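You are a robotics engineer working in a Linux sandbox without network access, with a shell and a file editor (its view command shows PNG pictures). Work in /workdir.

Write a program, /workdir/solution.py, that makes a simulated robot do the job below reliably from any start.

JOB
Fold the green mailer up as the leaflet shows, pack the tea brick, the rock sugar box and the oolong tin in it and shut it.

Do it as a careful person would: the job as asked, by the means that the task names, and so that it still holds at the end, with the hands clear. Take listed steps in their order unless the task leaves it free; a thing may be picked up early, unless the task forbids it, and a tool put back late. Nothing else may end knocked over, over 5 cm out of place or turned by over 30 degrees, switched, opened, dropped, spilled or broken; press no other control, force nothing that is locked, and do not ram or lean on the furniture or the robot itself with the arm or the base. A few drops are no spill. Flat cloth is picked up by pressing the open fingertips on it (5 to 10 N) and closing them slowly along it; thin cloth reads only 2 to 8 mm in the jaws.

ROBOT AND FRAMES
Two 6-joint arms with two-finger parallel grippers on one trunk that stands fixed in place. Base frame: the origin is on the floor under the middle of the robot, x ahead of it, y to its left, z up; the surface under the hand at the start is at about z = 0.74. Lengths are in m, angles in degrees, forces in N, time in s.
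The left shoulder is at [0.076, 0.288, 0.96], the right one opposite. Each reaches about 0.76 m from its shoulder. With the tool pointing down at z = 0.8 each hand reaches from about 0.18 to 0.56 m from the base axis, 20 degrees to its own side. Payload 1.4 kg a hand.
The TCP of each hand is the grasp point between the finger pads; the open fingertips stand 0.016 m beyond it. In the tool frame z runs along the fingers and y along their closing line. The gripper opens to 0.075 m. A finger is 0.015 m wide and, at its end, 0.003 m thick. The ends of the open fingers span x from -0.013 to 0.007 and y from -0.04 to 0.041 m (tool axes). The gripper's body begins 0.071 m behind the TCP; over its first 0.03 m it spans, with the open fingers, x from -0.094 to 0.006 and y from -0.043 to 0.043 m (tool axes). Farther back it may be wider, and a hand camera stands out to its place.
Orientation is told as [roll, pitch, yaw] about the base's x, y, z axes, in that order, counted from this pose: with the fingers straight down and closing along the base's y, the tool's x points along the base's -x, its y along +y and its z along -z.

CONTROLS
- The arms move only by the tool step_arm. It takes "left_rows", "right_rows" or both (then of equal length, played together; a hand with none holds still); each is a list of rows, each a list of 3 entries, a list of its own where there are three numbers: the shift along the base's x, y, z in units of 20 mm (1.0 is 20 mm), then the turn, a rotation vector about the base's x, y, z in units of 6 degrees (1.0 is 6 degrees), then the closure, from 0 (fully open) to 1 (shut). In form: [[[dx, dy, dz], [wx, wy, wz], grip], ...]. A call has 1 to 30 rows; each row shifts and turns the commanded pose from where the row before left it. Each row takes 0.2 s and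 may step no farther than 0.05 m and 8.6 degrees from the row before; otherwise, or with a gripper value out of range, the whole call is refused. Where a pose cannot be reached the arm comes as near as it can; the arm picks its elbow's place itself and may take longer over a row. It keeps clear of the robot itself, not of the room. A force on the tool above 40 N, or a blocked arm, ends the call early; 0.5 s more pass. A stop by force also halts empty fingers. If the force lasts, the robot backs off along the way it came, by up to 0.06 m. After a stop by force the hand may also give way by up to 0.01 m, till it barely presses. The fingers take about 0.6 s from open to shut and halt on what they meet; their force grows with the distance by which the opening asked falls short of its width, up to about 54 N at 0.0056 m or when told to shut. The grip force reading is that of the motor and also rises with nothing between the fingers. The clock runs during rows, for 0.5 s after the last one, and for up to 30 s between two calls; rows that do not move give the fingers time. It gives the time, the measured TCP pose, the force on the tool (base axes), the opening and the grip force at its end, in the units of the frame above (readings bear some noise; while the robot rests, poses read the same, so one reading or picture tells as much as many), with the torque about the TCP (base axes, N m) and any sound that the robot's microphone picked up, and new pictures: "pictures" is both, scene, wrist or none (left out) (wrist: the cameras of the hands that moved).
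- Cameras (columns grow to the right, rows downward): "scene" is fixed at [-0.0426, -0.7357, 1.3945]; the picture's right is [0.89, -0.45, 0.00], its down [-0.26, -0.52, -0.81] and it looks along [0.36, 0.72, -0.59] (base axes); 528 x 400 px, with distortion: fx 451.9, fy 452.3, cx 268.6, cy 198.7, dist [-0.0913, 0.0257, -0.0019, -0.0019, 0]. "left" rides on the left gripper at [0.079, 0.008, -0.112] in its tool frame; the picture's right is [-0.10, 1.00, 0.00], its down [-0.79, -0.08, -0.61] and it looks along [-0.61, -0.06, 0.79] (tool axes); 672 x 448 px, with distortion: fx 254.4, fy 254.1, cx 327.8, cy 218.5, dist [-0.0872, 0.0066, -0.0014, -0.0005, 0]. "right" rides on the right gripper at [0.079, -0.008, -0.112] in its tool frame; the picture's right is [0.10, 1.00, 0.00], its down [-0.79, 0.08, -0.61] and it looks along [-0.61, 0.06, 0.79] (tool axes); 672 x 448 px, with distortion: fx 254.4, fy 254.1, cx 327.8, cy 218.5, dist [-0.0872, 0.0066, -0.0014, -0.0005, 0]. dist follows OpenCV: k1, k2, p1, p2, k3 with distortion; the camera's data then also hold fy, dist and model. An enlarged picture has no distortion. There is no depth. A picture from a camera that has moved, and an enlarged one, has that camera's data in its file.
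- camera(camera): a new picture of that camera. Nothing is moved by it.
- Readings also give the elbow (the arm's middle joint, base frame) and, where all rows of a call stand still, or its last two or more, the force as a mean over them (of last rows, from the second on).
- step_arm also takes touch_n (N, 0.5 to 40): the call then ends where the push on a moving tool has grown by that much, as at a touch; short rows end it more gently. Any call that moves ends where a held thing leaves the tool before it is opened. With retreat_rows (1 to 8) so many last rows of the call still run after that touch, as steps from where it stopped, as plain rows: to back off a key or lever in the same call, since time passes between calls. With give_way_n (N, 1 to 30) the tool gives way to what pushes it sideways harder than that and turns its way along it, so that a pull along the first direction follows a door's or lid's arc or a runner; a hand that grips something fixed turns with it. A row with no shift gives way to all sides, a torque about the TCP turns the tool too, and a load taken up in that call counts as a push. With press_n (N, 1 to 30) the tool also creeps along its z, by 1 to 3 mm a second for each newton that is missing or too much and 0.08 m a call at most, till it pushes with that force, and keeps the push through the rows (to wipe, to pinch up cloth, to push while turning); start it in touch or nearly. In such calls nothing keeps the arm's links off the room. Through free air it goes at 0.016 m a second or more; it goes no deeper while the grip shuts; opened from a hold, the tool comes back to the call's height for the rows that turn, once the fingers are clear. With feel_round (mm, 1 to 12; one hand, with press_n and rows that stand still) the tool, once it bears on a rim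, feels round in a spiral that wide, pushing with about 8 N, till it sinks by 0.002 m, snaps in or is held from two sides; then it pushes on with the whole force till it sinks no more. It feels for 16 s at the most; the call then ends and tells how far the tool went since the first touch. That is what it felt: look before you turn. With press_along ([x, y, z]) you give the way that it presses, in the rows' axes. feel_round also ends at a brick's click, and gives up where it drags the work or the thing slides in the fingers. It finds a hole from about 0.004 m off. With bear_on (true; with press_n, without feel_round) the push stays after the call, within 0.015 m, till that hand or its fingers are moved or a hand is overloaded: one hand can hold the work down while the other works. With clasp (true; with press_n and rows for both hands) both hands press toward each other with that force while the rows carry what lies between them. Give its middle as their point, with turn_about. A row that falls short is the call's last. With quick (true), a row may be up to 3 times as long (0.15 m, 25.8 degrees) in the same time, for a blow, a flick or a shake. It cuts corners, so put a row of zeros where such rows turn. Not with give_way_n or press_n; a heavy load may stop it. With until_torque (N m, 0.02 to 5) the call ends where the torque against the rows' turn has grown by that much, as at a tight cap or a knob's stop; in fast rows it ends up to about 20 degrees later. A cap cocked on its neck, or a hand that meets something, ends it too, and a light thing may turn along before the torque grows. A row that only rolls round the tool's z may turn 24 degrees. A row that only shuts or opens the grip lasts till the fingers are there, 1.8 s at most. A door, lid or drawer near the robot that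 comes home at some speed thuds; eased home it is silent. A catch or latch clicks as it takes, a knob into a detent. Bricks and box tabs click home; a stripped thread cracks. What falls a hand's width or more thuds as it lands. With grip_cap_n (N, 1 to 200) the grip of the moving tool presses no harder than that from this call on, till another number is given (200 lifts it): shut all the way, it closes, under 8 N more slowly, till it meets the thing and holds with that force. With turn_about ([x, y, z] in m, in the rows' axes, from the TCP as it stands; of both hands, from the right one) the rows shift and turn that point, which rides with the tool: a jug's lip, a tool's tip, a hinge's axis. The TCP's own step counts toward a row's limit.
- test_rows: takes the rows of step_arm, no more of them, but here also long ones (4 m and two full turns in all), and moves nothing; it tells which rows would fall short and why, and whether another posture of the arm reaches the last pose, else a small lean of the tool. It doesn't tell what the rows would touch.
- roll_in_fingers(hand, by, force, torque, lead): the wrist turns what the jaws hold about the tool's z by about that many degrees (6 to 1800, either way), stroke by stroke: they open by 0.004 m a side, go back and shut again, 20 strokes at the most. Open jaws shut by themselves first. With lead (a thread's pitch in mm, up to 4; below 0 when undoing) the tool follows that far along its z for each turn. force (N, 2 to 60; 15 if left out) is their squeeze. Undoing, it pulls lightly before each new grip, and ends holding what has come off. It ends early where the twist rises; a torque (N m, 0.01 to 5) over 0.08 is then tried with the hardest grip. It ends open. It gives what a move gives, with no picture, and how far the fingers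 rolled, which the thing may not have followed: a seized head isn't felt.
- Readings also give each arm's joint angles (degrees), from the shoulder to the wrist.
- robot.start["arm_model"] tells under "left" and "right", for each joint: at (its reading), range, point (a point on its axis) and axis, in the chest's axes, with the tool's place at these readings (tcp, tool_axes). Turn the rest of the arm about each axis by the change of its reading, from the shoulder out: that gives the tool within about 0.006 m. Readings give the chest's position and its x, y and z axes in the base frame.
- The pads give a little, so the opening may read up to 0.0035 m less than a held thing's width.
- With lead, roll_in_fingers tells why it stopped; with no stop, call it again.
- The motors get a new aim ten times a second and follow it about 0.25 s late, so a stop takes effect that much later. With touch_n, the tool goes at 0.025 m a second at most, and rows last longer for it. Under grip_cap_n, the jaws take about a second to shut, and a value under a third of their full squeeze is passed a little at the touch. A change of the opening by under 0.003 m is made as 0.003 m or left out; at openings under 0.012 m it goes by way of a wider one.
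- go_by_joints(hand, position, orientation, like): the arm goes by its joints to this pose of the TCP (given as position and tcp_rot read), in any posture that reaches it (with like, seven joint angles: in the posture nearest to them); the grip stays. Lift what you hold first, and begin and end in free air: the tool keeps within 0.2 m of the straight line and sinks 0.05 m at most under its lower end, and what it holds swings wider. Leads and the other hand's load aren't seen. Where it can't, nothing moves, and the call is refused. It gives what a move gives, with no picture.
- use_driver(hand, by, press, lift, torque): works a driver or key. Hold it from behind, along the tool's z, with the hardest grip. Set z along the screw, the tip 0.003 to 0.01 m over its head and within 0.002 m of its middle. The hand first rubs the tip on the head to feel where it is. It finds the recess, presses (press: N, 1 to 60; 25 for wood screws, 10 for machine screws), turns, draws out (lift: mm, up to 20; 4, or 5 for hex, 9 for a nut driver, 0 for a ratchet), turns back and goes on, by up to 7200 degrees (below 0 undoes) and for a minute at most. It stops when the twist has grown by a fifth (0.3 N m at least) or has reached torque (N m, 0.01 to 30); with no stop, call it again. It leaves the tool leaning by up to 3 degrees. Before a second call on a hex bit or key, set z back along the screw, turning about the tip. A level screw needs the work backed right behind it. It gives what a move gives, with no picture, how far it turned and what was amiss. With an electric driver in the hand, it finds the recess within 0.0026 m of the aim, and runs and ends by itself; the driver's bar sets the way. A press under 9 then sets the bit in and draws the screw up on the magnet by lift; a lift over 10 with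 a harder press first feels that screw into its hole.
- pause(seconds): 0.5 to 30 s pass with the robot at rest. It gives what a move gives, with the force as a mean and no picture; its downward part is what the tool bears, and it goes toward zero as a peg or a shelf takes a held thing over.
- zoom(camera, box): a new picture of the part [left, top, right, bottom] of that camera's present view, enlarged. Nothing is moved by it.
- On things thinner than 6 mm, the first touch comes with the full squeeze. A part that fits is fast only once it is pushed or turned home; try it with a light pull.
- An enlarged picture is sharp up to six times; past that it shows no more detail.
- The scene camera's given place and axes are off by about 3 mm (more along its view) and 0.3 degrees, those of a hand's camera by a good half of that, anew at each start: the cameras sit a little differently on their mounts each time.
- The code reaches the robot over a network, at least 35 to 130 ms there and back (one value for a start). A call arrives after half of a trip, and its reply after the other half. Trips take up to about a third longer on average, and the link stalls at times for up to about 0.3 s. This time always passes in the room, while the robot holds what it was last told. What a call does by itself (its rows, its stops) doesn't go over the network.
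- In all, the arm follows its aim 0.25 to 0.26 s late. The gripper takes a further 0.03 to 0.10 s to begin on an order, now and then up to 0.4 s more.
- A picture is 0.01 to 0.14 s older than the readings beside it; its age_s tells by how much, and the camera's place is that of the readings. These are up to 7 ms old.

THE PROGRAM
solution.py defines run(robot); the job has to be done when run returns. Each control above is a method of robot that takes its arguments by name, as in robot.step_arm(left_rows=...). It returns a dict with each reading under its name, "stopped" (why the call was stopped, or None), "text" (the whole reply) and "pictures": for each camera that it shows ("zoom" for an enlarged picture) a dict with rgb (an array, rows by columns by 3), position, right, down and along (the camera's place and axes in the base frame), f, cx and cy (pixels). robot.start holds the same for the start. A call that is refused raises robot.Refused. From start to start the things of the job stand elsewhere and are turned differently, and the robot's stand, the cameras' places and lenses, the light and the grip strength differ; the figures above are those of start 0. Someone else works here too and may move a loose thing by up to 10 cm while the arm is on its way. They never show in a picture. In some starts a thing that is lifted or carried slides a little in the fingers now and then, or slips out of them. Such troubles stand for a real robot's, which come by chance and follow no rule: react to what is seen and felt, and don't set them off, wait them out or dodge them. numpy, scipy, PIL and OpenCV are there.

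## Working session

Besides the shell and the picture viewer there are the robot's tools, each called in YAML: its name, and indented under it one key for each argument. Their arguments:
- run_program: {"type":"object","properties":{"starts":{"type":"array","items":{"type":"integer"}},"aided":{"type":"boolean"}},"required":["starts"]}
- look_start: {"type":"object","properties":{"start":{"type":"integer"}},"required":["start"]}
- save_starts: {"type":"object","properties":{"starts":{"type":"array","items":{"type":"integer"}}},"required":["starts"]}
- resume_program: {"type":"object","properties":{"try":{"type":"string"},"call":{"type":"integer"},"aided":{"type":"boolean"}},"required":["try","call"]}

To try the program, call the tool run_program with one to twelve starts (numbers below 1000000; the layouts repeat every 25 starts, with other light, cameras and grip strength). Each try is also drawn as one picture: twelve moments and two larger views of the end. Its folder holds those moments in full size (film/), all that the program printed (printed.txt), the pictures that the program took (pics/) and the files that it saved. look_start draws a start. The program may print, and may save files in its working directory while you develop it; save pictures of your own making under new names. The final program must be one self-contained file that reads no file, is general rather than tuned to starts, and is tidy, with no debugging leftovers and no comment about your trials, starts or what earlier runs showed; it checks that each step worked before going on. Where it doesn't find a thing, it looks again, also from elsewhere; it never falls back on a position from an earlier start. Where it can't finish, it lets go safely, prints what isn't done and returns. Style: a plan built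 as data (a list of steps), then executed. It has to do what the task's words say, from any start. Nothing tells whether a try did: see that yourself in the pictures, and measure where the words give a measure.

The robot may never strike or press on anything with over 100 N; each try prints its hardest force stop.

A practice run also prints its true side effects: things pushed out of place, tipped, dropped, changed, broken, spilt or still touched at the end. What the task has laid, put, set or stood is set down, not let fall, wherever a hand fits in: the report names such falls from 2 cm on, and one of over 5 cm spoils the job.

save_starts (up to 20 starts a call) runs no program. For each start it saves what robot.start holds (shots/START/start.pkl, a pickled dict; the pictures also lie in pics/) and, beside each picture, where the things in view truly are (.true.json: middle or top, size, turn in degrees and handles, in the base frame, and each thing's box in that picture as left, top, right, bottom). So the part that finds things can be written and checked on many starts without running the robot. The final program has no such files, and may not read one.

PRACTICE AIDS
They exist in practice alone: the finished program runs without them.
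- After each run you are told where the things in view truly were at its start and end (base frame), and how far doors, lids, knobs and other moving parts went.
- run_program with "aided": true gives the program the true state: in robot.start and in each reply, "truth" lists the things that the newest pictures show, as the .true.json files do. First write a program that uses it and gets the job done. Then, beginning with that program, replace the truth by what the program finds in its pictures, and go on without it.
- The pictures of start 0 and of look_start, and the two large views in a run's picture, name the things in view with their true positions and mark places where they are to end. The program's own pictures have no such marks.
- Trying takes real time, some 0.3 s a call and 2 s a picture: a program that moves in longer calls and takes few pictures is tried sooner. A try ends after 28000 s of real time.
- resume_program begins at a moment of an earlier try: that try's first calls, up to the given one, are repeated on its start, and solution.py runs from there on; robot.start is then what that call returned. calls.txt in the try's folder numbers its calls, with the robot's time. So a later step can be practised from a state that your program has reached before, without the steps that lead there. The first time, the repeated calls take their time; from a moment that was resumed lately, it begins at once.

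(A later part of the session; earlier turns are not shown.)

```bash
cd /workdir; cat src/c_box.py src/d_look.py src/d_things.py
```

```text
# ---------------------------------------------------------------- the mailer
# Its frame: origin under the middle of the base, x to the right side wall, y to the lid.

CARD = 2.7
HALF_LENGTH, HALF_WIDTH, HEIGHT = 98.0, 58.8, 58.4
Panel = namedtuple("Panel", "name parent hinge axis outline")


def cut_panels():
    """The panels of the flat blank. In an outline, the edge that leaves a corner (x, y, 0) is a crease."""
    def both_halves(half):
        mirrored = [(-x, y) + tuple(before[2:]) for (x, y, *_), before in zip(half[::-1], half[-2::-1] + [(0, 0, 0)])]
        return half + mirrored

    panels = [
        Panel("base", None, (0, 0), (0, 0), [(98, -59, 0), (98, 58.6, 0), (-98, 58.6, 0), (-98, -59, 0)]),
        Panel("front", "base", (0, -59), (-1, 0),
              both_halves([(0, -107), (7, -109.5), (10.5, -117.6), (95, -117.6, 0), (96, -59, 0)])),
        Panel("back", "base", (0, 58.6), (1, 0), [(96, 58.6, 0), (96, 116.6, 0), (-96, 116.6, 0), (-96, 58.6, 0)]),
        Panel("lid", "back", (0, 116.6), (1, 0), [(88, 116.6, 0), (88, 231.6, 0), (-88, 231.6, 0), (-88, 116.6, 0)]),
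        Panel("flap", "lid", (0, 231.6), (1, 0),
              both_halves([(83.3, 231.6), (83.3, 262), (80, 273), (72, 281.5), (60.5, 284.3), (0, 284.3)])),
    ]
    right_side = [
        Panel("front ear", "front", (96, 0), (0, -1),
              [(96, -116), (125.5, -114), (150.6, -99.5), (150.6, -66), (147, -63), (96, -62.5, 0)]),
        Panel("back ear", "back", (96, 0), (0, -1),
              [(96, 62.5), (147, 63), (150.8, 66), (150.8, 99), (126.5, 113), (96, 115, 0)]),
        Panel("wall", "base", (98, 0), (0, -1), [(98, -60.5), (156.6, -60.5, 0), (156.6, 60.5), (98, 60.5, 0)]),
        Panel("top", "wall", (156.6, 0), (0, -1), [(156.6, -57), (163, -56.6, 0), (163, 56.6), (156.6, 57, 0)]),
        Panel("inner", "top", (163, 0), (0, -1),
              [(163, -56.6), (220.7, -53.3), (220.7, -42), (224.3, -40), (224.3, -23), (220.7, -21), (220.7, 21),
               (224.3, 23), (224.3, 40), (220.7, 42), (220.7, 53.3), (163, 56.6, 0)]),
        Panel("wing", "lid", (88, 0), (0, -1),
              [(88, 118), (93.8, 120.3), (105.5, 126), (113, 131.7), (127, 149), (137.3, 168.3), (137.3, 208.3),
               (88, 225.7, 0)]),
    ]
    shared = {p.name for p in panels}
    for side, s in (("right", 1), ("left", -1)):
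        for p in right_side:
            panels.append(Panel(f"{side} {p.name}", p.parent if p.parent in shared else f"{side} {p.parent}",
                                (s * p.hinge[0], 0), (0, -s), [(s * c[0],) + c[1:] for c in p.outline]))
    return panels


PANELS = cut_panels()
INDEX = {p.name: i for i, p in enumerate(PANELS)}
MAP_CORNER = np.array([-240, -130])


def chart_panels():
    """A 1 mm map of the blank (panel number + 1), points along all edges, and which crease moves which panel."""
    chart = np.zeros((430, 480), np.uint8)
    moves = np.zeros((len(PANELS), len(PANELS)))
    edges = []
    for i, p in enumerate(PANELS):
        corners = np.array([c[:2] for c in p.outline], float)
        cv2.fillPoly(chart, [np.round((corners - MAP_CORNER) * 8).astype(np.int32)], i + 1, shift=3)
        if p.parent:
            moves[i] = moves[INDEX[p.parent]]
            moves[i, i] = 1
        winding = np.sign(cv2.contourArea(corners.astype(np.float32), True))
        for corner, a, b in zip(p.outline, corners, np.roll(corners, -1, 0)):
            length = np.linalg.norm(b - a)
            for d in np.arange(3, length - 2, 4) if length > 9 else ():
                along = (b - a) / length
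                edges.append([i, len(corner) == 2, *(a + d * along), winding * along[1], -winding * along[0]])
    return chart, moves, np.array(edges)


CHART, MOVES, EDGES = chart_panels()
EDGE_PANEL, EDGE_IS_CUT = EDGES[:, 0].astype(int), EDGES[:, 1] > 0


def panel_at(points):
    """The number of the panel at these points of the flat blank, -1 beside it."""
    cell = np.round(np.clip(points[..., :2] - MAP_CORNER, 0, [479, 429])).astype(int)
    return CHART[cell[..., 1], cell[..., 0]].astype(int) - 1


class Mailer:
    """Where the mailer lies and how far each crease is folded."""

    def __init__(self, where):
        self.pose = where
        self.angles = np.zeros(len(PANELS))
        self.locked = set()

    def __getitem__(self, name):
        return self.angles[INDEX[name]]

    def __setitem__(self, name, angle):
        self.angles[INDEX[name]] = angle

    def folded(self, angles):
        """A copy with these creases at other angles."""
        other = copy.deepcopy(self)
        for name, angle in angles.items():
            other[name] = angle
        return other

    def lock(self, names):
        """These creases are held square from now on."""
        self.locked |= set(names)
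        for name in names:
            self[name] = 90

    def frame(self, name):
        return self.frames()[INDEX[name]]

    @property
    def yaw(self):
        return heading(self.pose[:, 0])

    def level(self):
        """Its frame with the base flat on the table."""
        return pose([*self.pose[:2, 3], TABLE], rz(self.yaw))

    def frames(self):
        """For each panel, the motion from the flat blank to the base frame."""
        out = [self.pose]
        for p, angle in zip(PANELS[1:], self.angles[1:]):
            out.append(out[INDEX[p.parent]] @ about(np.array([*p.hinge, CARD / 2]), turn(angle * np.array([*p.axis, 0]))))
        return np.array(out)

    def cloud(self):
        """Points spread over all of the card."""
        grid = np.mgrid[-224:225:8, -116:285:8].reshape(2, -1).T
        flat = np.vstack([grid[panel_at(grid) >= 0], EDGES[:, 2:4]])
        frames = self.frames()[np.r_[panel_at(flat[:-len(EDGES)]), EDGE_PANEL]]
        return np.einsum("nij,nj->ni", frames[:, :3, :2], flat) + frames[:, :3, 2] * CARD / 2 + frames[:, :3, 3]


# ---------------------------------------------------------------- pictures

def camera_pose(picture):
    U, _, V = np.linalg.svd(np.array([picture["right"], picture["down"], picture["along"]]).T)
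    return pose(np.array(picture["position"]) * 1000, U @ V)


class View:
    """A picture with the place of its camera."""

    def __init__(self, picture, where, doubt):
        self.picture, self.pose, self.doubt = picture, where, doubt
        self.rgb = cv2.GaussianBlur(picture["rgb"].astype(np.float32), (0, 0), 0.7)
        red, green, blue = np.moveaxis(self.rgb, 2, 0)
        self.green = (green - 0.7 * red - 0.3 * blue) / (self.rgb.mean(2) + 12)
        self.blind = np.zeros(red.shape, np.float32)

    def pixels(self, points):
        c, local = self.picture, apply(inverse(self.pose), points)
        depth = np.maximum(local[..., 2], 1.0)
        x, y = local[..., 0] / depth, local[..., 1] / depth
        if c.get("dist") is not None:
            k1, k2, p1, p2, _ = c["dist"]
            r = np.minimum(x * x + y * y, 3.5)
            k = 1 + k1 * r + k2 * r * r
            x, y = x * k + 2 * p1 * x * y + p2 * (r + 2 * x * x), y * k + p1 * (r + 2 * y * y) + 2 * p2 * x * y
        return np.stack([c["f"] * x + c["cx"], c.get("fy", c["f"]) * y + c["cy"]], -1)

    def undistorted(self, pixels):
        """Where these pixels would lie, from the picture's centre, without the lens's distortion."""
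        c = self.picture
        lens = np.array([[c["f"], 0, c["cx"]], [0, c.get("fy", c["f"]), c["cy"]], [0, 0, 1]])
        dist = None if c.get("dist") is None else np.array(c["dist"], float)
        return c["f"] * cv2.undistortPoints(pixels[:, None].astype(float), lens, dist)[:, 0]

    def hide(self, parts):
        """Mask what these convex parts cover."""
        for corners in parts:
            points = (corners[:, None] + np.linspace(0, 0.5, 3)[:, None, None, None] * (corners - corners[:, None])).reshape(-1, 3)
            points = points[apply(inverse(self.pose), points)[:, 2] > 25]
            if len(points):
                outline = cv2.convexHull(np.round(self.pixels(points)).clip(-3000, 3000).astype(np.int32))
                cv2.fillConvexPoly(self.blind, outline, 1)
                cv2.polylines(self.blind, [outline], True, 1, 7)

    def read(self, layer, pixels):
        """The layer's values at a 2-D array of pixels; NaN where the camera can't see."""
        grid = pixels.astype(np.float32)
        values = cv2.remap(layer, grid, None, cv2.INTER_LINEAR)
        values[cv2.remap(self.blind, grid, None, cv2.INTER_LINEAR, borderValue=1) > 0] = np.nan
        return values


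def nearest_card(frames, eye, points):
    """How far along each sight line (1 is at the point) the first card lies; inf where there is none."""
    R, origin = frames[:, :3, :3], frames[:, :3, 3]
    start = np.einsum("pji,pj->pi", R, eye - origin)[:, None]
    ray = (points - eye) @ R
    share = (CARD / 2 - start[..., 2]) / np.where(abs(ray[..., 2]) < 1e-6, 1e-6, ray[..., 2])
    hit = (panel_at(start + share[..., None] * ray) == np.arange(len(frames))[:, None]) & (share > 0)
    return np.where(hit, share, np.inf).min(0)


def green_borders(mailer, view):
    """Where green should end in the view: at the outline, and at cut edges that show their brown inside."""
    frames, eye = mailer.frames(), view.pose[:3, 3]
    R, origin = frames[EDGE_PANEL, :3, :3], frames[EDGE_PANEL, :3, 3]
    middle = np.einsum("nij,nj->ni", R[..., :2], EDGES[:, 2:4]) + R[..., 2] * CARD / 2 + origin
    outward = np.einsum("nij,nj->ni", R[..., :2], EDGES[:, 4:6])
    sight = eye - middle
    distance = np.linalg.norm(sight, axis=1)
    face = R[..., 2] * np.sign((sight * R[..., 2]).sum(1))[:, None]
    points = middle + face * CARD / 2
    across = np.cross(np.cross(face, outward), sight)
    across *= (np.sign((across * outward).sum(1)) / (np.linalg.norm(across, axis=1) + 1e-9))[:, None]
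    pixel = distance / view.picture["f"]
    brown = EDGE_IS_CUT & (-(across * face).sum(1) * CARD > 1.2 * pixel)
    beyond = nearest_card(frames, eye, points + across * (CARD + 2 * pixel)[:, None])
    within = nearest_card(frames, eye, points - outward * 1.5)
    wide = (across * outward).sum(1) > 0.12
    shown = wide & (within > 1 - 2 / distance) & (np.isinf(beyond) | brown & (beyond > 1 + 1.5 / distance))
    shown &= apply(inverse(view.pose), points)[:, 2] > 40
    points, across = points[shown], across[shown]
    at = view.pixels(points)
    along = view.pixels(points + np.cross(face, outward)[shown]) - at
    normal = along[:, ::-1] * [1, -1] / (np.linalg.norm(along, axis=1)[:, None] + 1e-9)
    normal *= np.sign(((view.pixels(points + across) - at) * normal).sum(1))[:, None]
    return points, EDGE_PANEL[shown], at, normal


def border_offsets(view, at, normal, reach):
    """For each expected border: how many pixels further out green really ends, and whether that is found or seen."""
    steps = np.arange(-reach - 3, reach + 3.1, 0.5)
    profile = view.read(view.green, at[:, None] + steps[:, None] * normal[:, None])
    drop = np.nan_to_num(-ndimage.gaussian_filter1d(profile, 1.6, axis=1, order=1))
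    weighed = np.minimum(drop, 0.04 + 0.2 * drop) * (1 - 0.5 * (steps / (reach + 3)) ** 2)
    k, i = 6 + weighed[:, 6:-6].argmax(1), np.arange(len(at))
    before, peak, after = drop[i, k - 1], drop[i, k], drop[i, k + 1]
    offset = steps[k] + np.clip(0.25 * (before - after) / np.minimum(before - 2 * peak + after, -1e-6), -0.5, 0.5)
    found = (peak > 0.015) & (profile[i, k - 4] > GREEN) & (abs(steps[k]) < reach)
    return offset, found, ~np.isnan(profile[:, len(steps) // 2])


GREEN = 0.17
Fit = namedtuple("Fit", "mailer views spread support misfit")


def fit_mailer(guess, views, pose_doubt, angle_doubt, reaches, play=1):
    """Move the model, and the cameras within play times their doubt, till its borders lie on those in the pictures."""
    mailer, views, count = copy.deepcopy(guess), [copy.copy(v) for v in views], len(PANELS)
    doubt = np.concatenate([pose_doubt, angle_doubt] + [play * np.repeat(v.doubt, 3) for v in views]) + 1e-4
    moved = np.zeros(len(doubt))
    for reach in reaches:
        frames = mailer.frames()
        axes = np.array([F[:3, :2] @ p.axis for F, p in zip(frames, PANELS)])
        pivots = np.array([apply(F, [*p.hinge, CARD / 2]) for F, p in zip(frames, PANELS)])
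        rows, errors, cells, seen = [np.zeros((0, len(doubt)))], [np.zeros(0)], [np.zeros(0)], 0
        for k, view in enumerate(views):
            points, panel, at, normal = green_borders(mailer, view)
            if not len(points):
                continue
            offset, found, visible = border_offsets(view, at, normal, reach)
            cell = np.round(at / 2.5) @ [1, 1e3] + 1e6 * k
            seen += len(np.unique(cell[visible]))
            cells.append(cell[found])
            points, panel, at, normal = points[found], panel[found], at[found], normal[found]
            slope = np.stack([((view.pixels(points + d) - at) * normal).sum(1) for d in np.eye(3)], 1)
            J = np.zeros((len(points), len(doubt)))
            J[:, :3], J[:, 3:6] = slope, np.radians(np.cross(points - mailer.pose[:3, 3], slope))
            J[:, 6:6 + count] = np.radians(np.einsum("npi,ni->np", np.cross(axes, points[:, None] - pivots), slope)) * MOVES[panel]
            first = 6 + count + 6 * k
            J[:, first:first + 6] = -np.hstack([slope, np.radians(np.cross(points - view.pose[:3, 3], slope))])
            rows.append(J)
            errors.append(offset[found])
        J, error, step = np.vstack(rows), np.concatenate(errors), np.zeros(len(doubt))
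        for scale in np.geomspace(reach / 2, max(reach / 8, 0.6), 6):
            weight = 1 / (1 + ((error - J @ step) / scale) ** 2) / (2 * scale) ** 2
            normal_matrix = J.T @ (J * weight[:, None]) + np.diag(doubt ** -2)
            step = np.linalg.solve(normal_matrix, J.T @ (weight * error) - moved / doubt ** 2)
        moved += step
        mailer.pose = pose(mailer.pose[:3, 3] + step[:3], turn(step[3:6]) @ mailer.pose[:3, :3])
        mailer.angles += step[6:6 + count]
        for view, d in zip(views, step[6 + count:].reshape(-1, 6)):
            view.pose = pose(view.pose[:3, 3] + d[:3], turn(d[3:]) @ view.pose[:3, :3])
    support = len(np.unique(np.concatenate(cells)[abs(error - J @ step) < 1.2]))
    return Fit(mailer, views, np.linalg.inv(normal_matrix), support, 1 - support / max(seen, 1))


# ---------------------------------------------------------------- finding the mailer, and the arms' own errors

WIDE, NEAR, FINE = (40, 25, 14, 8, 4, 3), (16, 10, 6, 4, 3), (7, 4, 3)
ON_TABLE = np.array([1, 1, 0, 0, 0, 0.5])
STIFF = np.zeros(len(PANELS))
Sighting = namedtuple("Sighting", "hand q camera seen weight")


def search_mailer(mailer, views, reach, turn_reach, angle_doubt=STIFF):
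    """Try the places on the table where much of the model falls on green, and give the best fit."""
    own = inverse(mailer.level())
    shape = apply(own, mailer.cloud())[::17]
    places = np.array([(x, y, 0) for x in span(-reach, reach, 18) for y in span(-reach, reach, 18)]) + mailer.level()[:3, 3]
    yaws = mailer.yaw + span(-turn_reach, turn_reach, 9)
    scores = np.zeros((len(yaws), len(places)))
    for view in views:
        bright = view.rgb.mean(2) > 0.45 * np.percentile(view.rgb.mean(2), 80)
        layer = cv2.GaussianBlur(np.where(view.green > GREEN, 1, -1.0 * bright).astype(np.float32), (0, 0), 2)
        for k, yaw in enumerate(yaws):
            scores[k] += np.nansum(view.read(layer, view.pixels(places[:, None] + shape @ rz(yaw).T)), 1)
    fits = []
    for k in np.argsort(-scores.max(1))[:10]:
        guess = copy.deepcopy(mailer)
        guess.pose = pose(places[scores[k].argmax()], rz(yaws[k])) @ own @ mailer.pose
        fits.append(fit_mailer(guess, views, 15 * ON_TABLE, angle_doubt, WIDE))
        if fits[-1].misfit < 0.15:
            break
    return max(fits, key=merit)


def merit(fit):
    return fit.support * (1 - fit.misfit)


def track_mailer(mailer, views, unsure, shift):
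    """Fit from the expected state, trying each unsure crease over its range; search if it has been moved."""
    angle_doubt = np.array([0 if p.name in mailer.locked else 1.5 for p in PANELS])
    unsure = {name: limits for name, limits in unsure.items() if name not in mailer.locked}
    mailer = copy.deepcopy(mailer)
    for name, (least, most) in unsure.items():
        mailer[name], angle_doubt[INDEX[name]] = np.clip(mailer[name], least, most), 15
    pose_doubt = shift * ON_TABLE + [0, 0, 0.2, 0.2, 0.2, 0]
    best = fit_mailer(mailer, views, pose_doubt, angle_doubt, WIDE if shift > 8 else NEAR)
    if best.misfit > 0.45:
        best = max(best, search_mailer(mailer, views, 126, 27, angle_doubt), key=merit)
    for name, (least, most) in unsure.items():
        def worth(fit):
            angle = fit.mailer[name]
            return merit(fit) - abs(angle - mailer[name]) / 7 - 5 * abs(angle - np.clip(angle, least, most))

        alone = np.where(np.arange(len(PANELS)) == INDEX[name], 15, 0)
        choice = max((fit_mailer(best.mailer.folded({name: angle}), best.views, np.zeros(6), alone, NEAR[1:], play=0)
                      for angle in [best.mailer[name], *span(least, most, 11)]), key=worth)
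        if abs(choice.mailer[name] - best.mailer[name]) > 2:
            best = fit_mailer(choice.mailer, best.views, pose_doubt / 3, np.minimum(angle_doubt, 3), FINE, play=0.5)
    return best


def sight_blank(rig, hand, blank, doubt):
    """Where the flat blank says that this hand's camera is, or None."""
    view = rig.view(hand, doubt)
    fit = fit_mailer(blank, [view], np.zeros(6), STIFF, WIDE)
    if fit.support < 70 or fit.misfit > 0.4:
        return None
    spread = 4 * fit.spread[-6:, -6:] + np.diag([0.3] * 3 + [0.06] * 3) ** 2
    return Sighting(hand.name, hand.q, hand.eye, inverse(blank.pose) @ fit.views[0].pose,
                    np.linalg.cholesky(np.linalg.inv(spread)).T @ np.kron(np.eye(2), blank.pose[:3, :3]))


def solve_arms(rounds):
    """Joint offsets and camera mounts of both arms, and the blank's place in each round (its pose, the sightings)."""
    def unpack(x):
        arms = {name: (p[:6], pose(p[6:9], turn(p[9:]))) for name, p in zip(HANDS, x[:24].reshape(2, 12))}
        return arms, [blank @ pose([a, b, 0], rz(c)) for (blank, _), (a, b, c) in zip(rounds, x[24:].reshape(-1, 3))]

    def errors(x):
        arms, blanks = unpack(x)
        out = []
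        for blank, (_, sightings) in zip(blanks, rounds):
            for s in sightings:
                offset, mount = arms[s.hand]
                camera = inverse(blank) @ links(s.hand, s.q + offset)[-1] @ s.camera @ mount
                out.append(s.weight @ np.r_[(camera - s.seen)[:3, 3], turn_of(camera[:3, :3] @ s.seen[:3, :3].T)])
        return np.concatenate(out + [x / doubt])

    doubt = np.r_[np.tile(np.repeat([3, 1.2, 0.15], [6, 3, 3]), 2), np.full(3 * len(rounds), 30)]
    rough = least_squares(errors, np.zeros(len(doubt)), x_scale=doubt, max_nfev=4)
    best = least_squares(errors, rough.x, x_scale=doubt, loss="soft_l1", f_scale=2.5, max_nfev=8)
    return *unpack(best.x), np.sqrt(np.mean(best.fun[:-len(doubt)][-6 * len(rounds[-1][1]):] ** 2))


# ---------------------------------------------------------------- finding the things to pack

# size; by how much red exceeds blue in it; its hue (yellow 0, red 1); the height where that colour begins;
# the turn after which it looks the same
Item = namedtuple("Item", "name size warm hue shown symmetry")
BRICK = Item("tea brick", (70, 45, 18), (0.14, 0.55), (0.3, 0.62), 0, 180)
SUGAR = Item("rock sugar box", (66, 42, 20), (0.33, 3), (0.04, 0.32), 0, 180)
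TIN = Item("oolong tin", (53, 53, 21), (0.12, 3), (0.64, 2), 11, 15)
ITEMS = (BRICK, SUGAR, TIN)
Spot = namedtuple("Spot", "place support")


def body(item, bottom=0):
    """Points round the item's top and bottom, from the middle of its foot."""
    length, width, height = item.size
    turns = np.arange(0, 360, 15)
    rim = np.stack([cos(turns), sin(turns)], 1)
    if item.symmetry == 180:
        rim /= abs(rim).max(1)[:, None]
    return np.array([(x * length / 2, y * width / 2, z) for x, y in rim for z in (bottom, height)])


def coloured(item, view):
    """The parts of the picture that have the item's colour, with the bare table taken for white."""
    grid = np.mgrid[196:640:12, -612:613:12, TABLE:TABLE + 1].reshape(3, -1).T
    table = view.read(view.rgb, view.pixels(grid[None]))[0]
    seen = ~np.isnan(table[:, 0])
    if seen.sum() < 20:
        return np.zeros(view.blind.shape, np.uint8)
    outlying = np.maximum(340 - grid[seen, 0], abs(grid[seen, 1]) - 480).clip(0)
    table = table[seen][outlying <= np.sort(outlying)[:120].max()]
    white = np.median(table[table.min(1) >= np.percentile(table.min(1), 70)], axis=0)
    rgb = view.rgb * white.mean() / (white + 1e-3)
    warm, red = ((rgb[..., 0] - rgb[..., k]) / (rgb.mean(2) + 12) for k in (2, 1))
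    mask = (item.warm[0] < warm) & (warm < item.warm[1]) & (item.hue[0] * warm < red) & (red < item.hue[1] * warm)
    size = int(np.clip(3 * view.picture["f"] / (view.pose[2, 3] - TABLE), 1, 4)) * 2 + 1
    mask = cv2.morphologyEx(mask.astype(np.uint8), cv2.MORPH_CLOSE, np.ones((3, 3), np.uint8))
    return cv2.morphologyEx(mask, cv2.MORPH_OPEN, cv2.getStructuringElement(cv2.MORPH_ELLIPSE, (size, size)))


def spot_item(item, view, mailer):
    """Fit the outline of the item, lying flat, to the patches of its colour. Gives the best Spot, or None."""
    spots, corners, eye = [], body(item, item.shown), view.pose[:3, 3]

    def lying(x):
        floor = TABLE + CARD * is_within(mailer, [x[0], x[1], TABLE])
        return pose([x[0], x[1], floor], rz(x[2]))

    def outline(x):
        local = apply(inverse(view.pose) @ lying(x), corners)
        return cv2.convexHull((view.picture["f"] * local[:, :2] / local[:, 2:].clip(1)).astype(np.float32))[:, 0]

    def beyond(x, points):
        """How far the points lie outside the outline, which blur may swell a little."""
        hull = outline(x).astype(float)
        sides = np.roll(hull, -1, 0) - hull
        normals = sides[:, ::-1] * [1, -1] / (np.linalg.norm(sides, axis=1)[:, None] + 1e-9)
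        outside = (points @ normals.T - (hull * normals).sum(1))[:, np.linalg.norm(sides, axis=1) > 0.5].max(1)
        return outside + 0.5 - 2.5 * np.tanh(x[3] - 10)

    for contour in cv2.findContours(coloured(item, view), cv2.RETR_EXTERNAL, cv2.CHAIN_APPROX_NONE)[0]:
        points = view.undistorted(contour[:, 0])
        ray = view.pose[:3, :3] @ [*points.mean(0), view.picture["f"]]
        x, y, _ = eye + ray * (TABLE + 0.7 * item.size[2] - eye[2]) / min(ray[2], -1)
        if len(points) < 24 or not (150 < x < 760 and abs(y) < 700):
            continue
        share = cv2.contourArea(points.astype(np.float32)) / cv2.contourArea(outline([x, y, 0]))
        points = points[view.read(view.blind, contour.transpose(1, 0, 2))[0] == 0][::2]
        if not 0.35 < share < 1.7 or len(points) < 10:
            continue
        fit = min((least_squares(beyond, [x, y, yaw, 10], args=(points,), loss="cauchy", diff_step=1e-4, max_nfev=15)
                   for yaw in np.arange(100, 100 + item.symmetry, 45)), key=lambda fit: fit.cost)
        hull, matched = outline(fit.x), points[abs(fit.fun) < 1.2 + 0.006 * len(points)]
        if 2 * len(matched) > 0.5 * cv2.arcLength(hull, True) and len(matched) > 0.6 * len(points):
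            spots.append(Spot(lying(fit.x), len(matched)))
    return max(spots, key=lambda spot: spot.support, default=None)


def is_within(mailer, point):
    """Whether the point is over the mailer's base."""
    return bool((abs(apply(inverse(mailer.level()), point)[:2]) < [HALF_LENGTH, HALF_WIDTH]).all())
```

```bash
cd /workdir; cat src/e_job.py src/e_things.py src/f_lay.py
```

```text
# ---------------------------------------------------------------- what is known of the work

class Job:
    def __init__(self, robot):
        self.rig = Rig(robot)
        self.mailer = Mailer(pose([440, 0, TABLE]))
        self.rounds = []
        self.places, self.last_places = {}, {}

    def believe(self, mailer):
        self.mailer = mailer
        self.rig.obstacles = self.things()

    def things(self, without=None):
        """Points all over the mailer and the items."""
        return np.vstack([self.mailer.cloud()] + [apply(self.places[item.name], body(item) * [share, share, 1])
                                                  for item in ITEMS if item.name in self.places and item is not without
                                                  for share in (1, 0.7, 0.35)])

    def put(self, item, place):
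        """Note where the item lies; None if that isn't known."""
        self.places.pop(item.name, None)
        if place is not None:
            self.places[item.name] = self.last_places[item.name] = place
        self.believe(self.mailer)

    def notice(self, view, items=ITEMS):
        """Note the places of those items that the view shows, and give them."""
        spots = {item: spot_item(item, view, self.mailer) for item in items}
        for item, spot in spots.items():
            if spot:
                self.put(item, spot.place)
        return [item for item in items if spots[item]]

    def look(self, unsure=None, shift=4, states=({},)):
        """Bring the model up to date.

        unsure gives the range of each crease that has been worked on, states the ways in which it may have been left.
        """
        views = [self.rig.view(hand) for hand in self.rig.hands] + [self.rig.view()]
        fit = max((track_mailer(self.mailer.folded(state), views, unsure or {}, shift) for state in states), key=merit)
        if fit.support < 40 or fit.misfit > 0.5:
            raise Trouble("the mailer isn't seen as expected")
        self.believe(fit.mailer)
        return fit

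    def let_go(self):
        """Stop pushing, open jaws that hold something, and draw the hands back."""
        rig = self.rig
        rig.refresh(rig.left)
        for hand in rig.hands:
            hand.restart(hand.command, hand.way.grip)
        rig.move({hand: hand.way._replace(grip=closure(hand.opening + 16) if hand.opening > 0.4 else hand.way.grip)
                  for hand in rig.hands}, rest=3, may_stop=True)
        for hand in rig.hands:
            ways = [pose([0, 0, up]) @ hand.aim @ pose([0, 0, -back]) for back, up in ((55, 15), (0, 55), (25, 0))]
            if hand.aim[2, 3] < TABLE + 200:
                rig.move({hand: next((way for way in ways if hand.room(way) > 1), hand.aim)}, pace=15, may_stop=True)

    def stand_back(self, *hands, grip=None):
        """Take these hands up to their own sides, from where they overlook the work."""
        for hand in hands or self.rig.hands:
            post = looking_at(np.array([400, 70 * hand.side, TABLE]), tool(-40 * hand.side), 420)
            if grip is not None or max(gap(hand.aim, post)) > 1:
                self.rig.travel(hand, post, grip)

    def peer(self, hand):
        """Have this hand look closely at its own side of the box, and the other one from afar."""
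        self.stand_back(self.rig.other(hand))
        target = apply(self.mailer.level(), [-HALF_LENGTH * hand.side, -10, 30])
        self.rig.travel(hand, looking_at(target, tool(-28 * hand.side, -4), 270))


def find_blank(job, attempt):
    rig = job.rig
    for hand in rig.hands[::-1]:
        target = np.array([430 + 50 * attempt, 60 * hand.side, TABLE])
        rig.travel(hand, looking_at(target, tool(-20 * hand.side, -12), 440), OPEN)
    doubt = (3, 0.5) if job.rounds else (20, 5)
    views = [rig.view()] + [rig.view(hand, doubt) for hand in rig.hands]
    fit = search_mailer(Mailer(pose([440, 0, TABLE])), views, 240, 180)
    if fit.support < 200 or fit.misfit > 0.5:
        raise Trouble("the flat mailer isn't to be seen")
    job.believe(fit.mailer)


def gauge_arms(job, attempt, postures):
    """Look at the flat blank in many postures: its known outline shows how far the joints' readings are off."""
    rig, sightings = job.rig, []
    if attempt:
        find_blank(job, 0)
    middle = apply(job.mailer.pose, [0, 60, 0])
    for hand in rig.hands:
        job.stand_back(rig.other(hand))
        for roll, pitch, yaw, distance, ahead in postures:
            axes = tool(-roll * hand.side, pitch, yaw * hand.side)
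            choices = [looking_at(middle + [ahead - back, aside * hand.side, 0], axes, distance)
                       for back in (0, 50, 100, 150) for aside in (0, 60, 120)]
            for tip in choices:
                if hand.room(tip) > 6 and hand.points(tip)[:, 0].max() < 620:
                    rig.travel(hand, tip)
                    sightings.append(sight_blank(rig, hand, job.mailer, (4, 1) if job.rounds else (20, 5)))
                    break
    sightings = [s for s in sightings if s]
    if min(sum(s.hand == name for s in sightings) for name in HANDS) < 0.6 * len(postures):
        raise Trouble("the blank was lost from sight")
    rounds = job.rounds + [(job.mailer.pose, sightings)]
    arms, blanks, misfit = solve_arms(rounds)
    if misfit > 4:
        raise Trouble("the blank moved while it was looked at")
    job.rounds = rounds
    for hand in rig.hands:
        goal = hand.goal - hand.offset
        hand.offset, hand.mount = arms[hand.name]
        hand.goal = goal + hand.offset
        hand.way = hand.way._replace(tip=pose(-hand.trim) @ hand.tip_at(hand.goal))
    job.believe(Mailer(blanks[-1]))


# ---------------------------------------------------------------- handling the items

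ITEM_GRIP = 9
HOVER = pose([0, 0, 75])
REACH_LIMIT = np.array([645, 570])     # the leaflet and the wall stand beyond
# points of the table, and the yaw of the hand that looks at them
LOOKOUTS = [(x, y * side, yaw) for x, y, yaw in ((420, 370, 90), (420, 230, 90), (330, 380, 0), (540, 380, 0), (420, 490, 90),
                                                 (540, 110, 0), (300, 110, 0)) for side in (-1, 1)]
Hold = namedtuple("Hold", "merit hand width pick drop goal load")


def overlook(job, point, yaw=0):
    """A view of this point of the table from as nearly above as can be, from the hand on its side."""
    rig = job.rig
    hand = rig.left if point[1] > 40 else rig.right
    job.stand_back(rig.other(hand))
    for pitch, distance in product((8, 0, -15, -30, -45, -60), (320, 390)):
        tip = looking_at(np.array([*point[:2], TABLE]), tool(0, pitch, -yaw * hand.side), distance)
        inside = (hand.points(tip, FULL_OPEN)[:, :2] < REACH_LIMIT).all()
        if inside and hand.room(tip) > 6 and hand.margin(tip, FULL_OPEN, rig.obstacles) > 12:
            rig.travel(hand, tip, OPEN)
            break
    return rig.view(hand)


def find_item(job, item):
    """Look for the item where it was last, then from ever farther places."""
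    targets = LOOKOUTS + [(*job.mailer.pose[:2, 3], 0)]
    if item.name in job.last_places:
        last = job.last_places[item.name][:2, 3]
        targets = [(*last, 0)] + sorted(targets, key=lambda target: np.linalg.norm(target[:2] - last))
    job.put(item, None)
    for *point, yaw in targets:
        if item in job.notice(overlook(job, point, yaw), [other for other in ITEMS if other.name not in job.places]):
            return
    raise Trouble(f"the {item.name} isn't to be seen")


def holds(item):
    """Fingertip poses on the item, from the middle of its foot, each with the width between the jaws and a cost.

    The item may be set down on one edge, so that the hand leans away from a wall.
    """
    for yaw, lean in product((0, 90, 180, 270), (0, -15, -31, -42, 14)):
        width, axes = item.size[1 - yaw % 180 // 90], rz(yaw) @ tool(0, lean)
        tips = [(pose([0, 0, width / 2 * abs(sin(tilt))], turn(tilt * rz(yaw)[:, 0])), abs(tilt) / 3) for tilt in (0, -7, 7, -13, 13)]
        if width < FULL_OPEN - 8:
            yield pose(axes @ [3, 0, 7] + [0, 0, 12 + 4 * abs(sin(lean))], axes), tips, width, abs(lean + 8) / 12 + width / 4


def choose_hold(job, item, goals):
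    """The best way for one hand to take the item from its place to one of the goals, the earlier the better."""
    things, place, best = job.things(without=item), job.places[item.name], Hold(-np.inf, *[None] * 6)
    things = things[things[:, 2] > TABLE + 2 * CARD]
    at_place, *at_goals = [things[np.linalg.norm(things - where[:3, 3], axis=1) < 260] for where in [place] + goals]

    def ease(hand, tip, opening, near):
        room = min(hand.room(tip), hand.room(HOVER @ tip))
        if room < 5:
            return -np.inf
        beyond = (hand.points(tip)[:, :2] - np.maximum(REACH_LIMIT, tip[:2, 3] + 45)).max()
        free = min(8 - beyond / 2, *(hand.margin(pose([0, 0, z]) @ tip, opening, near) for z in (0, 40)))
        return min(room - 20, 0) / 3 + 2 * min(free - 8, 0) if free > -2 else -np.inf

    for hand, (hold, tilts, width, cost) in product(job.rig.hands, holds(item)):
        picks = [place @ pose(R=rz(yaw)) @ hold for yaw in range(0, 360, max(item.symmetry, 30))]
        picks = [(ease(hand, pick, min(width + 22, FULL_OPEN), at_place), pick) for pick in picks if pick[1, 3] * hand.side > -120]
        pick_ease, pick = max(picks, key=lambda choice: choice[0], default=(-np.inf, None))
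        for (k, goal), (tilt, tilt_cost) in product(enumerate(goals), tilts):
            value = pick_ease - cost - tilt_cost - k / 2
            if value > best.merit and goal[1, 3] * hand.side > -90:
                value += ease(hand, goal @ tilt @ hold, width + 6, at_goals[k])
                if value > best.merit:
                    best = Hold(value, hand, width, pick, goal @ tilt @ hold, goal, apply(inverse(hold), body(item)))
    return best if best.hand else None


def choose_press(job, item, goals):
    """A way for shut fingertips on the item's top to slide it some way toward the first goal."""
    things, place = job.things(without=item), job.places[item.name]
    hand, way = job.rig.left if place[1, 3] > 0 else job.rig.right, (goals[0] - place)[:3, 3]
    for swerve, pitch, yaw in product((0, 30, -30, 60, -60), (0, -15, 15, -30, -42, -52), (0, -90 * hand.side)):
        shift = rz(swerve) @ way * 75 / np.linalg.norm(way)
        tips = [pose(place[:3, 3] + share * shift + [0, 0, item.size[2]], tool(0, pitch, yaw)) for share in (0, 0.5, 1)]
        if all(min(hand.room(tip), hand.room(HOVER @ tip), hand.margin(tip, 0, things) - 5) > 3 for tip in tips) and all(
                np.linalg.norm((things - tip[:3, 3])[:, :2], axis=1).min() > 48 for tip in tips[1:]):
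            return Hold(0, hand, 0, tips[0], tips[-1], pose(shift) @ place, None)
    return None


def hover_over(job, item, goals, choose=choose_hold):
    """Bring a hand over the item, and aim anew till its camera shows the item where it was expected."""
    rig = job.rig
    for _ in range(5):
        if item.name not in job.places:
            find_item(job, item)
        hold, expected = choose(job, item, goals), job.places[item.name]
        if not hold:
            return None
        job.stand_back(rig.other(hold.hand))
        rig.travel(hold.hand, HOVER @ hold.pick, OPEN)
        rig.settle(hold.hand)
        if item not in job.notice(rig.view(hold.hand), [item]):
            job.put(item, None)
            continue
        seen = job.places[item.name]
        twist = wrap(heading(seen[:, 0]) - heading(expected[:, 0]), item.symmetry) * (item.symmetry == 180)
        shift = (seen - expected)[:3, 3]
        tell('hover %s %.1f' % (shift, twist))
        if np.linalg.norm(shift) < 9 and abs(twist) < 8:
            return hold._replace(pick=pose(shift) @ about(expected[:3, 3], rz(twist)) @ hold.pick)
    raise Trouble(f"the {item.name} doesn't stay in sight")


def pick_up(job, item, hold):
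    rig, hand = job.rig, hold.hand
    rig.move({hand: Way(pose([0, 0, 24]) @ hold.pick, grip=closure(hold.width + 22))}, pace=25, rest=1)
    rig.settle(hand)
    rig.move({hand: hold.pick}, pace=8, rest=1)
    if (hand.tip - hand.aim)[2, 3] < 6:
        rig.set_grip(hand, SHUT, ITEM_GRIP)
    job.put(item, None)
    tell('gripped %.1f of %.0f %s' % (hand.opening, hold.width, (hand.tip - hand.aim)[:3, 3]))
    if not -6 < hand.opening - hold.width < 5:
        release(job, hold)
        raise Trouble(f"the {item.name} isn't in the jaws")


def release(job, hold):
    rig, hand = job.rig, hold.hand
    rig.move({hand: [hand.aim, Way(hand.aim, grip=closure(max(hand.opening, hold.width) + 6))]}, rest=3, may_stop=True)
    rig.move({hand: HOVER @ hand.aim}, pace=20, may_stop=True)


def lower(job, hand, tip):
    """Take the load down till something bears it."""
    job.rig.settle(hand)
    job.rig.move({hand: pose([0, 0, 24]) @ tip}, pace=15, rest=1)
    job.rig.settle(hand)
    job.rig.move({hand: [tip, Way(tip, (0, 0, -3))]}, pace=7, rest=2)
    tell('down %s' % (hand.tip - hand.aim)[:3, 3])
    if (hand.tip - hand.aim)[2, 3] < -7:
        raise Trouble("nothing bears the load")


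def carry(job, item, hold, slide=(0, 0, 0)):
    """Take the item low over the table to its goal, and slide it on from there."""
    rig, hand = job.rig, hold.hand

    def above(tip):
        return pose([0, 0, 78 if is_within(job.mailer, tip[:3, 3]) else 30]) @ tip

    pick_up(job, item, hold)
    try:
        rig.move({hand: above(hold.pick)}, pace=12)
        beside = pose([-25, hand.side * (HALF_LENGTH + 85) + (job.mailer.pose - hold.drop)[1, 3], 30]) @ hold.drop
        if is_within(job.mailer, hold.goal[:3, 3]) and (hold.pick - beside)[1, 3] * hand.side > 40:
            rig.travel(hand, beside, load=hold.load)
        rig.travel(hand, above(hold.drop), load=hold.load)
        lower(job, hand, hold.drop)
        rig.move({hand: [hold.drop, pose(slide) @ hold.drop]}, pace=4, rest=1)
    except Trouble:
        if abs(rig.refresh(hand).opening - hold.width) < 6:
            rig.travel(hand, above(hold.pick), load=hold.load)
            lower(job, hand, hold.pick)
            release(job, hold)
        raise
    release(job, hold)
    job.put(item, pose(slide) @ hold.goal)


# ---------------------------------------------------------------- making room

def is_in_the_way(job, point, first=0):
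    """Whether a thing there would meet the hands at their work, or the blank from this far on its way to the work spot."""
    shift = WORK_SPOT - apply(job.mailer.pose, BLANK_MIDDLE)
    card, shares = job.mailer.cloud(), np.linspace(first / max(first, np.linalg.norm(shift), 1), 1, 6)
    swept = min(np.linalg.norm(card + share * shift - point, axis=1).min() for share in shares)
    return swept < 55 or np.linalg.norm(point - WORK_SPOT - [10, 0, 0]) < 335


def draw_in(job, item):
    """Slide an item that the jaws can't get at toward the middle of its hand's reach."""
    rig = job.rig
    hold = hover_over(job, item, [pose([440, 400 * np.sign(job.places[item.name][1, 3]), TABLE])], choose_press)
    if not hold:
        raise Trouble(f"the {item.name} is out of reach")
    hand, shift = hold.hand, (hold.drop - hold.pick)[:3, 3]
    rig.move({hand: Way(pose([0, 0, 22]) @ hold.pick, grip=SHUT)}, pace=20, rest=1)
    rig.settle(hand)
    rig.move({hand: landing(hold.pick, 4)}, pace=8, rest=1)
    rig.move({hand: [Way(tip, 2 * shift / np.linalg.norm(shift) - [0, 0, 4]) for tip in (hold.pick, hold.drop)]}, pace=10, rest=1)
    rig.move({hand: [hold.drop, HOVER @ hold.drop]}, pace=20)
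    job.put(item, hold.goal)
    find_item(job, item)


def park(job, item):
    """Set the item down out of the way, on its side of the table, lying as it will in the box if that can be."""
    for _ in range(3):
        here = job.places[item.name][:3, 3]
        others = [place[:3, 3] for name, place in job.places.items() if name != item.name]
        points = [np.array([x, y * np.sign(here[1]), TABLE]) for x in range(390, 570, 35) for y in range(375, 490, 35)]
        points = [point for point in points if not is_in_the_way(job, point * [1, 0.95, 1])
                  and all(np.linalg.norm(point - other) > 92 for other in others)]
        points.sort(key=lambda point: abs(point[1]) + abs(point[0] - 400) / 3)
        hold = hover_over(job, item, [pose(point, rz(yaw)) for yaw in (0, 45, 135, 90) for point in points[:3]])
        if hold:
            return carry(job, item, hold)
        draw_in(job, item)
    raise Trouble(f"the {item.name} can't be set aside")


def make_room(job, attempt):
    job.notice(job.rig.view())
    for item in ITEMS:
        if item.name not in job.places:
            find_item(job, item)
    for item in sorted(ITEMS, key=lambda item: -abs(job.places[item.name][1, 3])):
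        if is_in_the_way(job, job.places[item.name][:3, 3], first=30):
            park(job, item)

# ---------------------------------------------------------------- laying the blank out

WORK_SPOT = np.array([405, 0, TABLE])
BLANK_MIDDLE = np.array([0, 46, 0])
DRAG_WEIGHT = 9


def fingertip(point, hand):
    """The shut fingertips upright over this point of the table, leaning away from the other hand."""
    choices = [pose([*point[:2], TABLE], tool(-roll * hand.side, pitch))
               for roll in (14, 24) for pitch in (-10, -20, -30)]
    return next((tip for tip in choices if hand.room(tip) > 10), choices[-1])


def firm_point(mailer, hand, places):
    """Where this hand turns the blank best: far from its middle, near a corner of a panel, and well on the table."""
    points = np.mgrid[-216:217:6, -108:280:6, 0:1].reshape(3, -1).T
    panels = panel_at(points)
    flat = np.flatnonzero(MOVES @ (abs(mailer.angles) > 4) == 0)
    inside = np.all([panel_at(points + 9 * step) == panels for step in CUBE], axis=0) & np.isin(panels, flat)
    boxes = np.array([[extreme([corner[:2] for corner in p.outline], axis=0) for extreme in (np.min, np.max)] for p in PANELS])
    spread = ((points[:, :2] - boxes[panels, 0]) * (boxes[panels, 1] - points[:, :2])).sum(1)
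    x, y, _ = np.array([apply(place, points) for place in places]).T
    aside = (y - [apply(place, BLANK_MIDDLE)[1] for place in places]) * hand.side
    stray = np.max([352 - x, x - 495, 85 - aside, aside - 200, 0 * x], axis=(0, 2))
    return points[np.where(inside, spread / ((points - BLANK_MIDDLE) ** 2 + 1).sum(1) + stray / 20, np.inf).argmin()]


def drag(job, goal, hands):
    """Press the fingertips on the flat blank and take it to the goal pose. One hand only shifts it."""
    rig, start = job.rig, job.mailer.level()
    places = [blend(start @ pose(BLANK_MIDDLE), goal @ pose(BLANK_MIDDLE), s) @ pose(-BLANK_MIDDLE) for s in np.linspace(0, 1, 7)]
    shift = apply(inverse(start), goal[:3, 3])
    paths = {}
    for hand in hands:
        point = firm_point(job.mailer, hand, places) if len(hands) > 1 else BLANK_MIDDLE + 45 * shift / np.linalg.norm(shift)
        spots = np.array([apply(place, point) for place in places])
        axes = min((fingertip(spot, hand)[:3, :3] for spot in spots), key=lambda R: abs(R[2, 2]))
        pulls = np.gradient(spots, axis=0)
        pulls *= 0.48 * DRAG_WEIGHT / (np.linalg.norm(pulls, axis=1)[:, None] + 0.2)
        paths[hand] = [Way(pose(spot + [0, 0, 1], axes), pull - [0, 0, DRAG_WEIGHT]) for spot, pull in zip(spots, pulls)]
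        rig.travel(hand, pose([0, 0, 22]) @ paths[hand][0].tip, SHUT)
    rig.move({hand: landing(ways[0].tip, DRAG_WEIGHT) for hand, ways in paths.items()}, pace=8, rest=1)
    rig.move(paths, pace=14, rest=1)
    rig.move({hand: [Way(hand.aim, (0, 0, -4)), hand.aim, pose([0, 0, 40]) @ hand.aim] for hand in paths})
    tell('dragged to %s' % where(Mailer(goal)))
    job.mailer.pose = blend(start, goal, 0.85)


def off_spot(mailer):
    """How far the blank is from lying straight at the work spot; up to 1 is good."""
    return np.linalg.norm([*(mailer.pose[:2, 3] - WORK_SPOT[:2]) / [12, 24], wrap(mailer.yaw, 180) / 4.5])


def lay_blank(job, attempt):
    """Bring the blank to the work spot, with its front and back walls to the two hands."""
    rig = job.rig
    for _ in range(8):
        job.stand_back()
        job.look(shift=20)
        if off_spot(job.mailer) < 1 + attempt / 2:
            return
        now = job.mailer.level()
        middle, twist = apply(now, BLANK_MIDDLE), -wrap(job.mailer.yaw, 180)
        target = WORK_SPOT + (rz(job.mailer.yaw + twist) @ BLANK_MIDDLE if abs(twist) < 45 else 0)
        shift = target - middle
        if np.linalg.norm(shift) > 75:
            drag(job, pose(shift) @ now, [rig.left if (middle + target)[1] > 0 else rig.right])
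        else:
            drag(job, pose(shift) @ about(middle, rz(np.clip(1.1 * twist, -45, 45))) @ now, rig.hands)
    raise Trouble("the blank doesn't come to lie straight")
```

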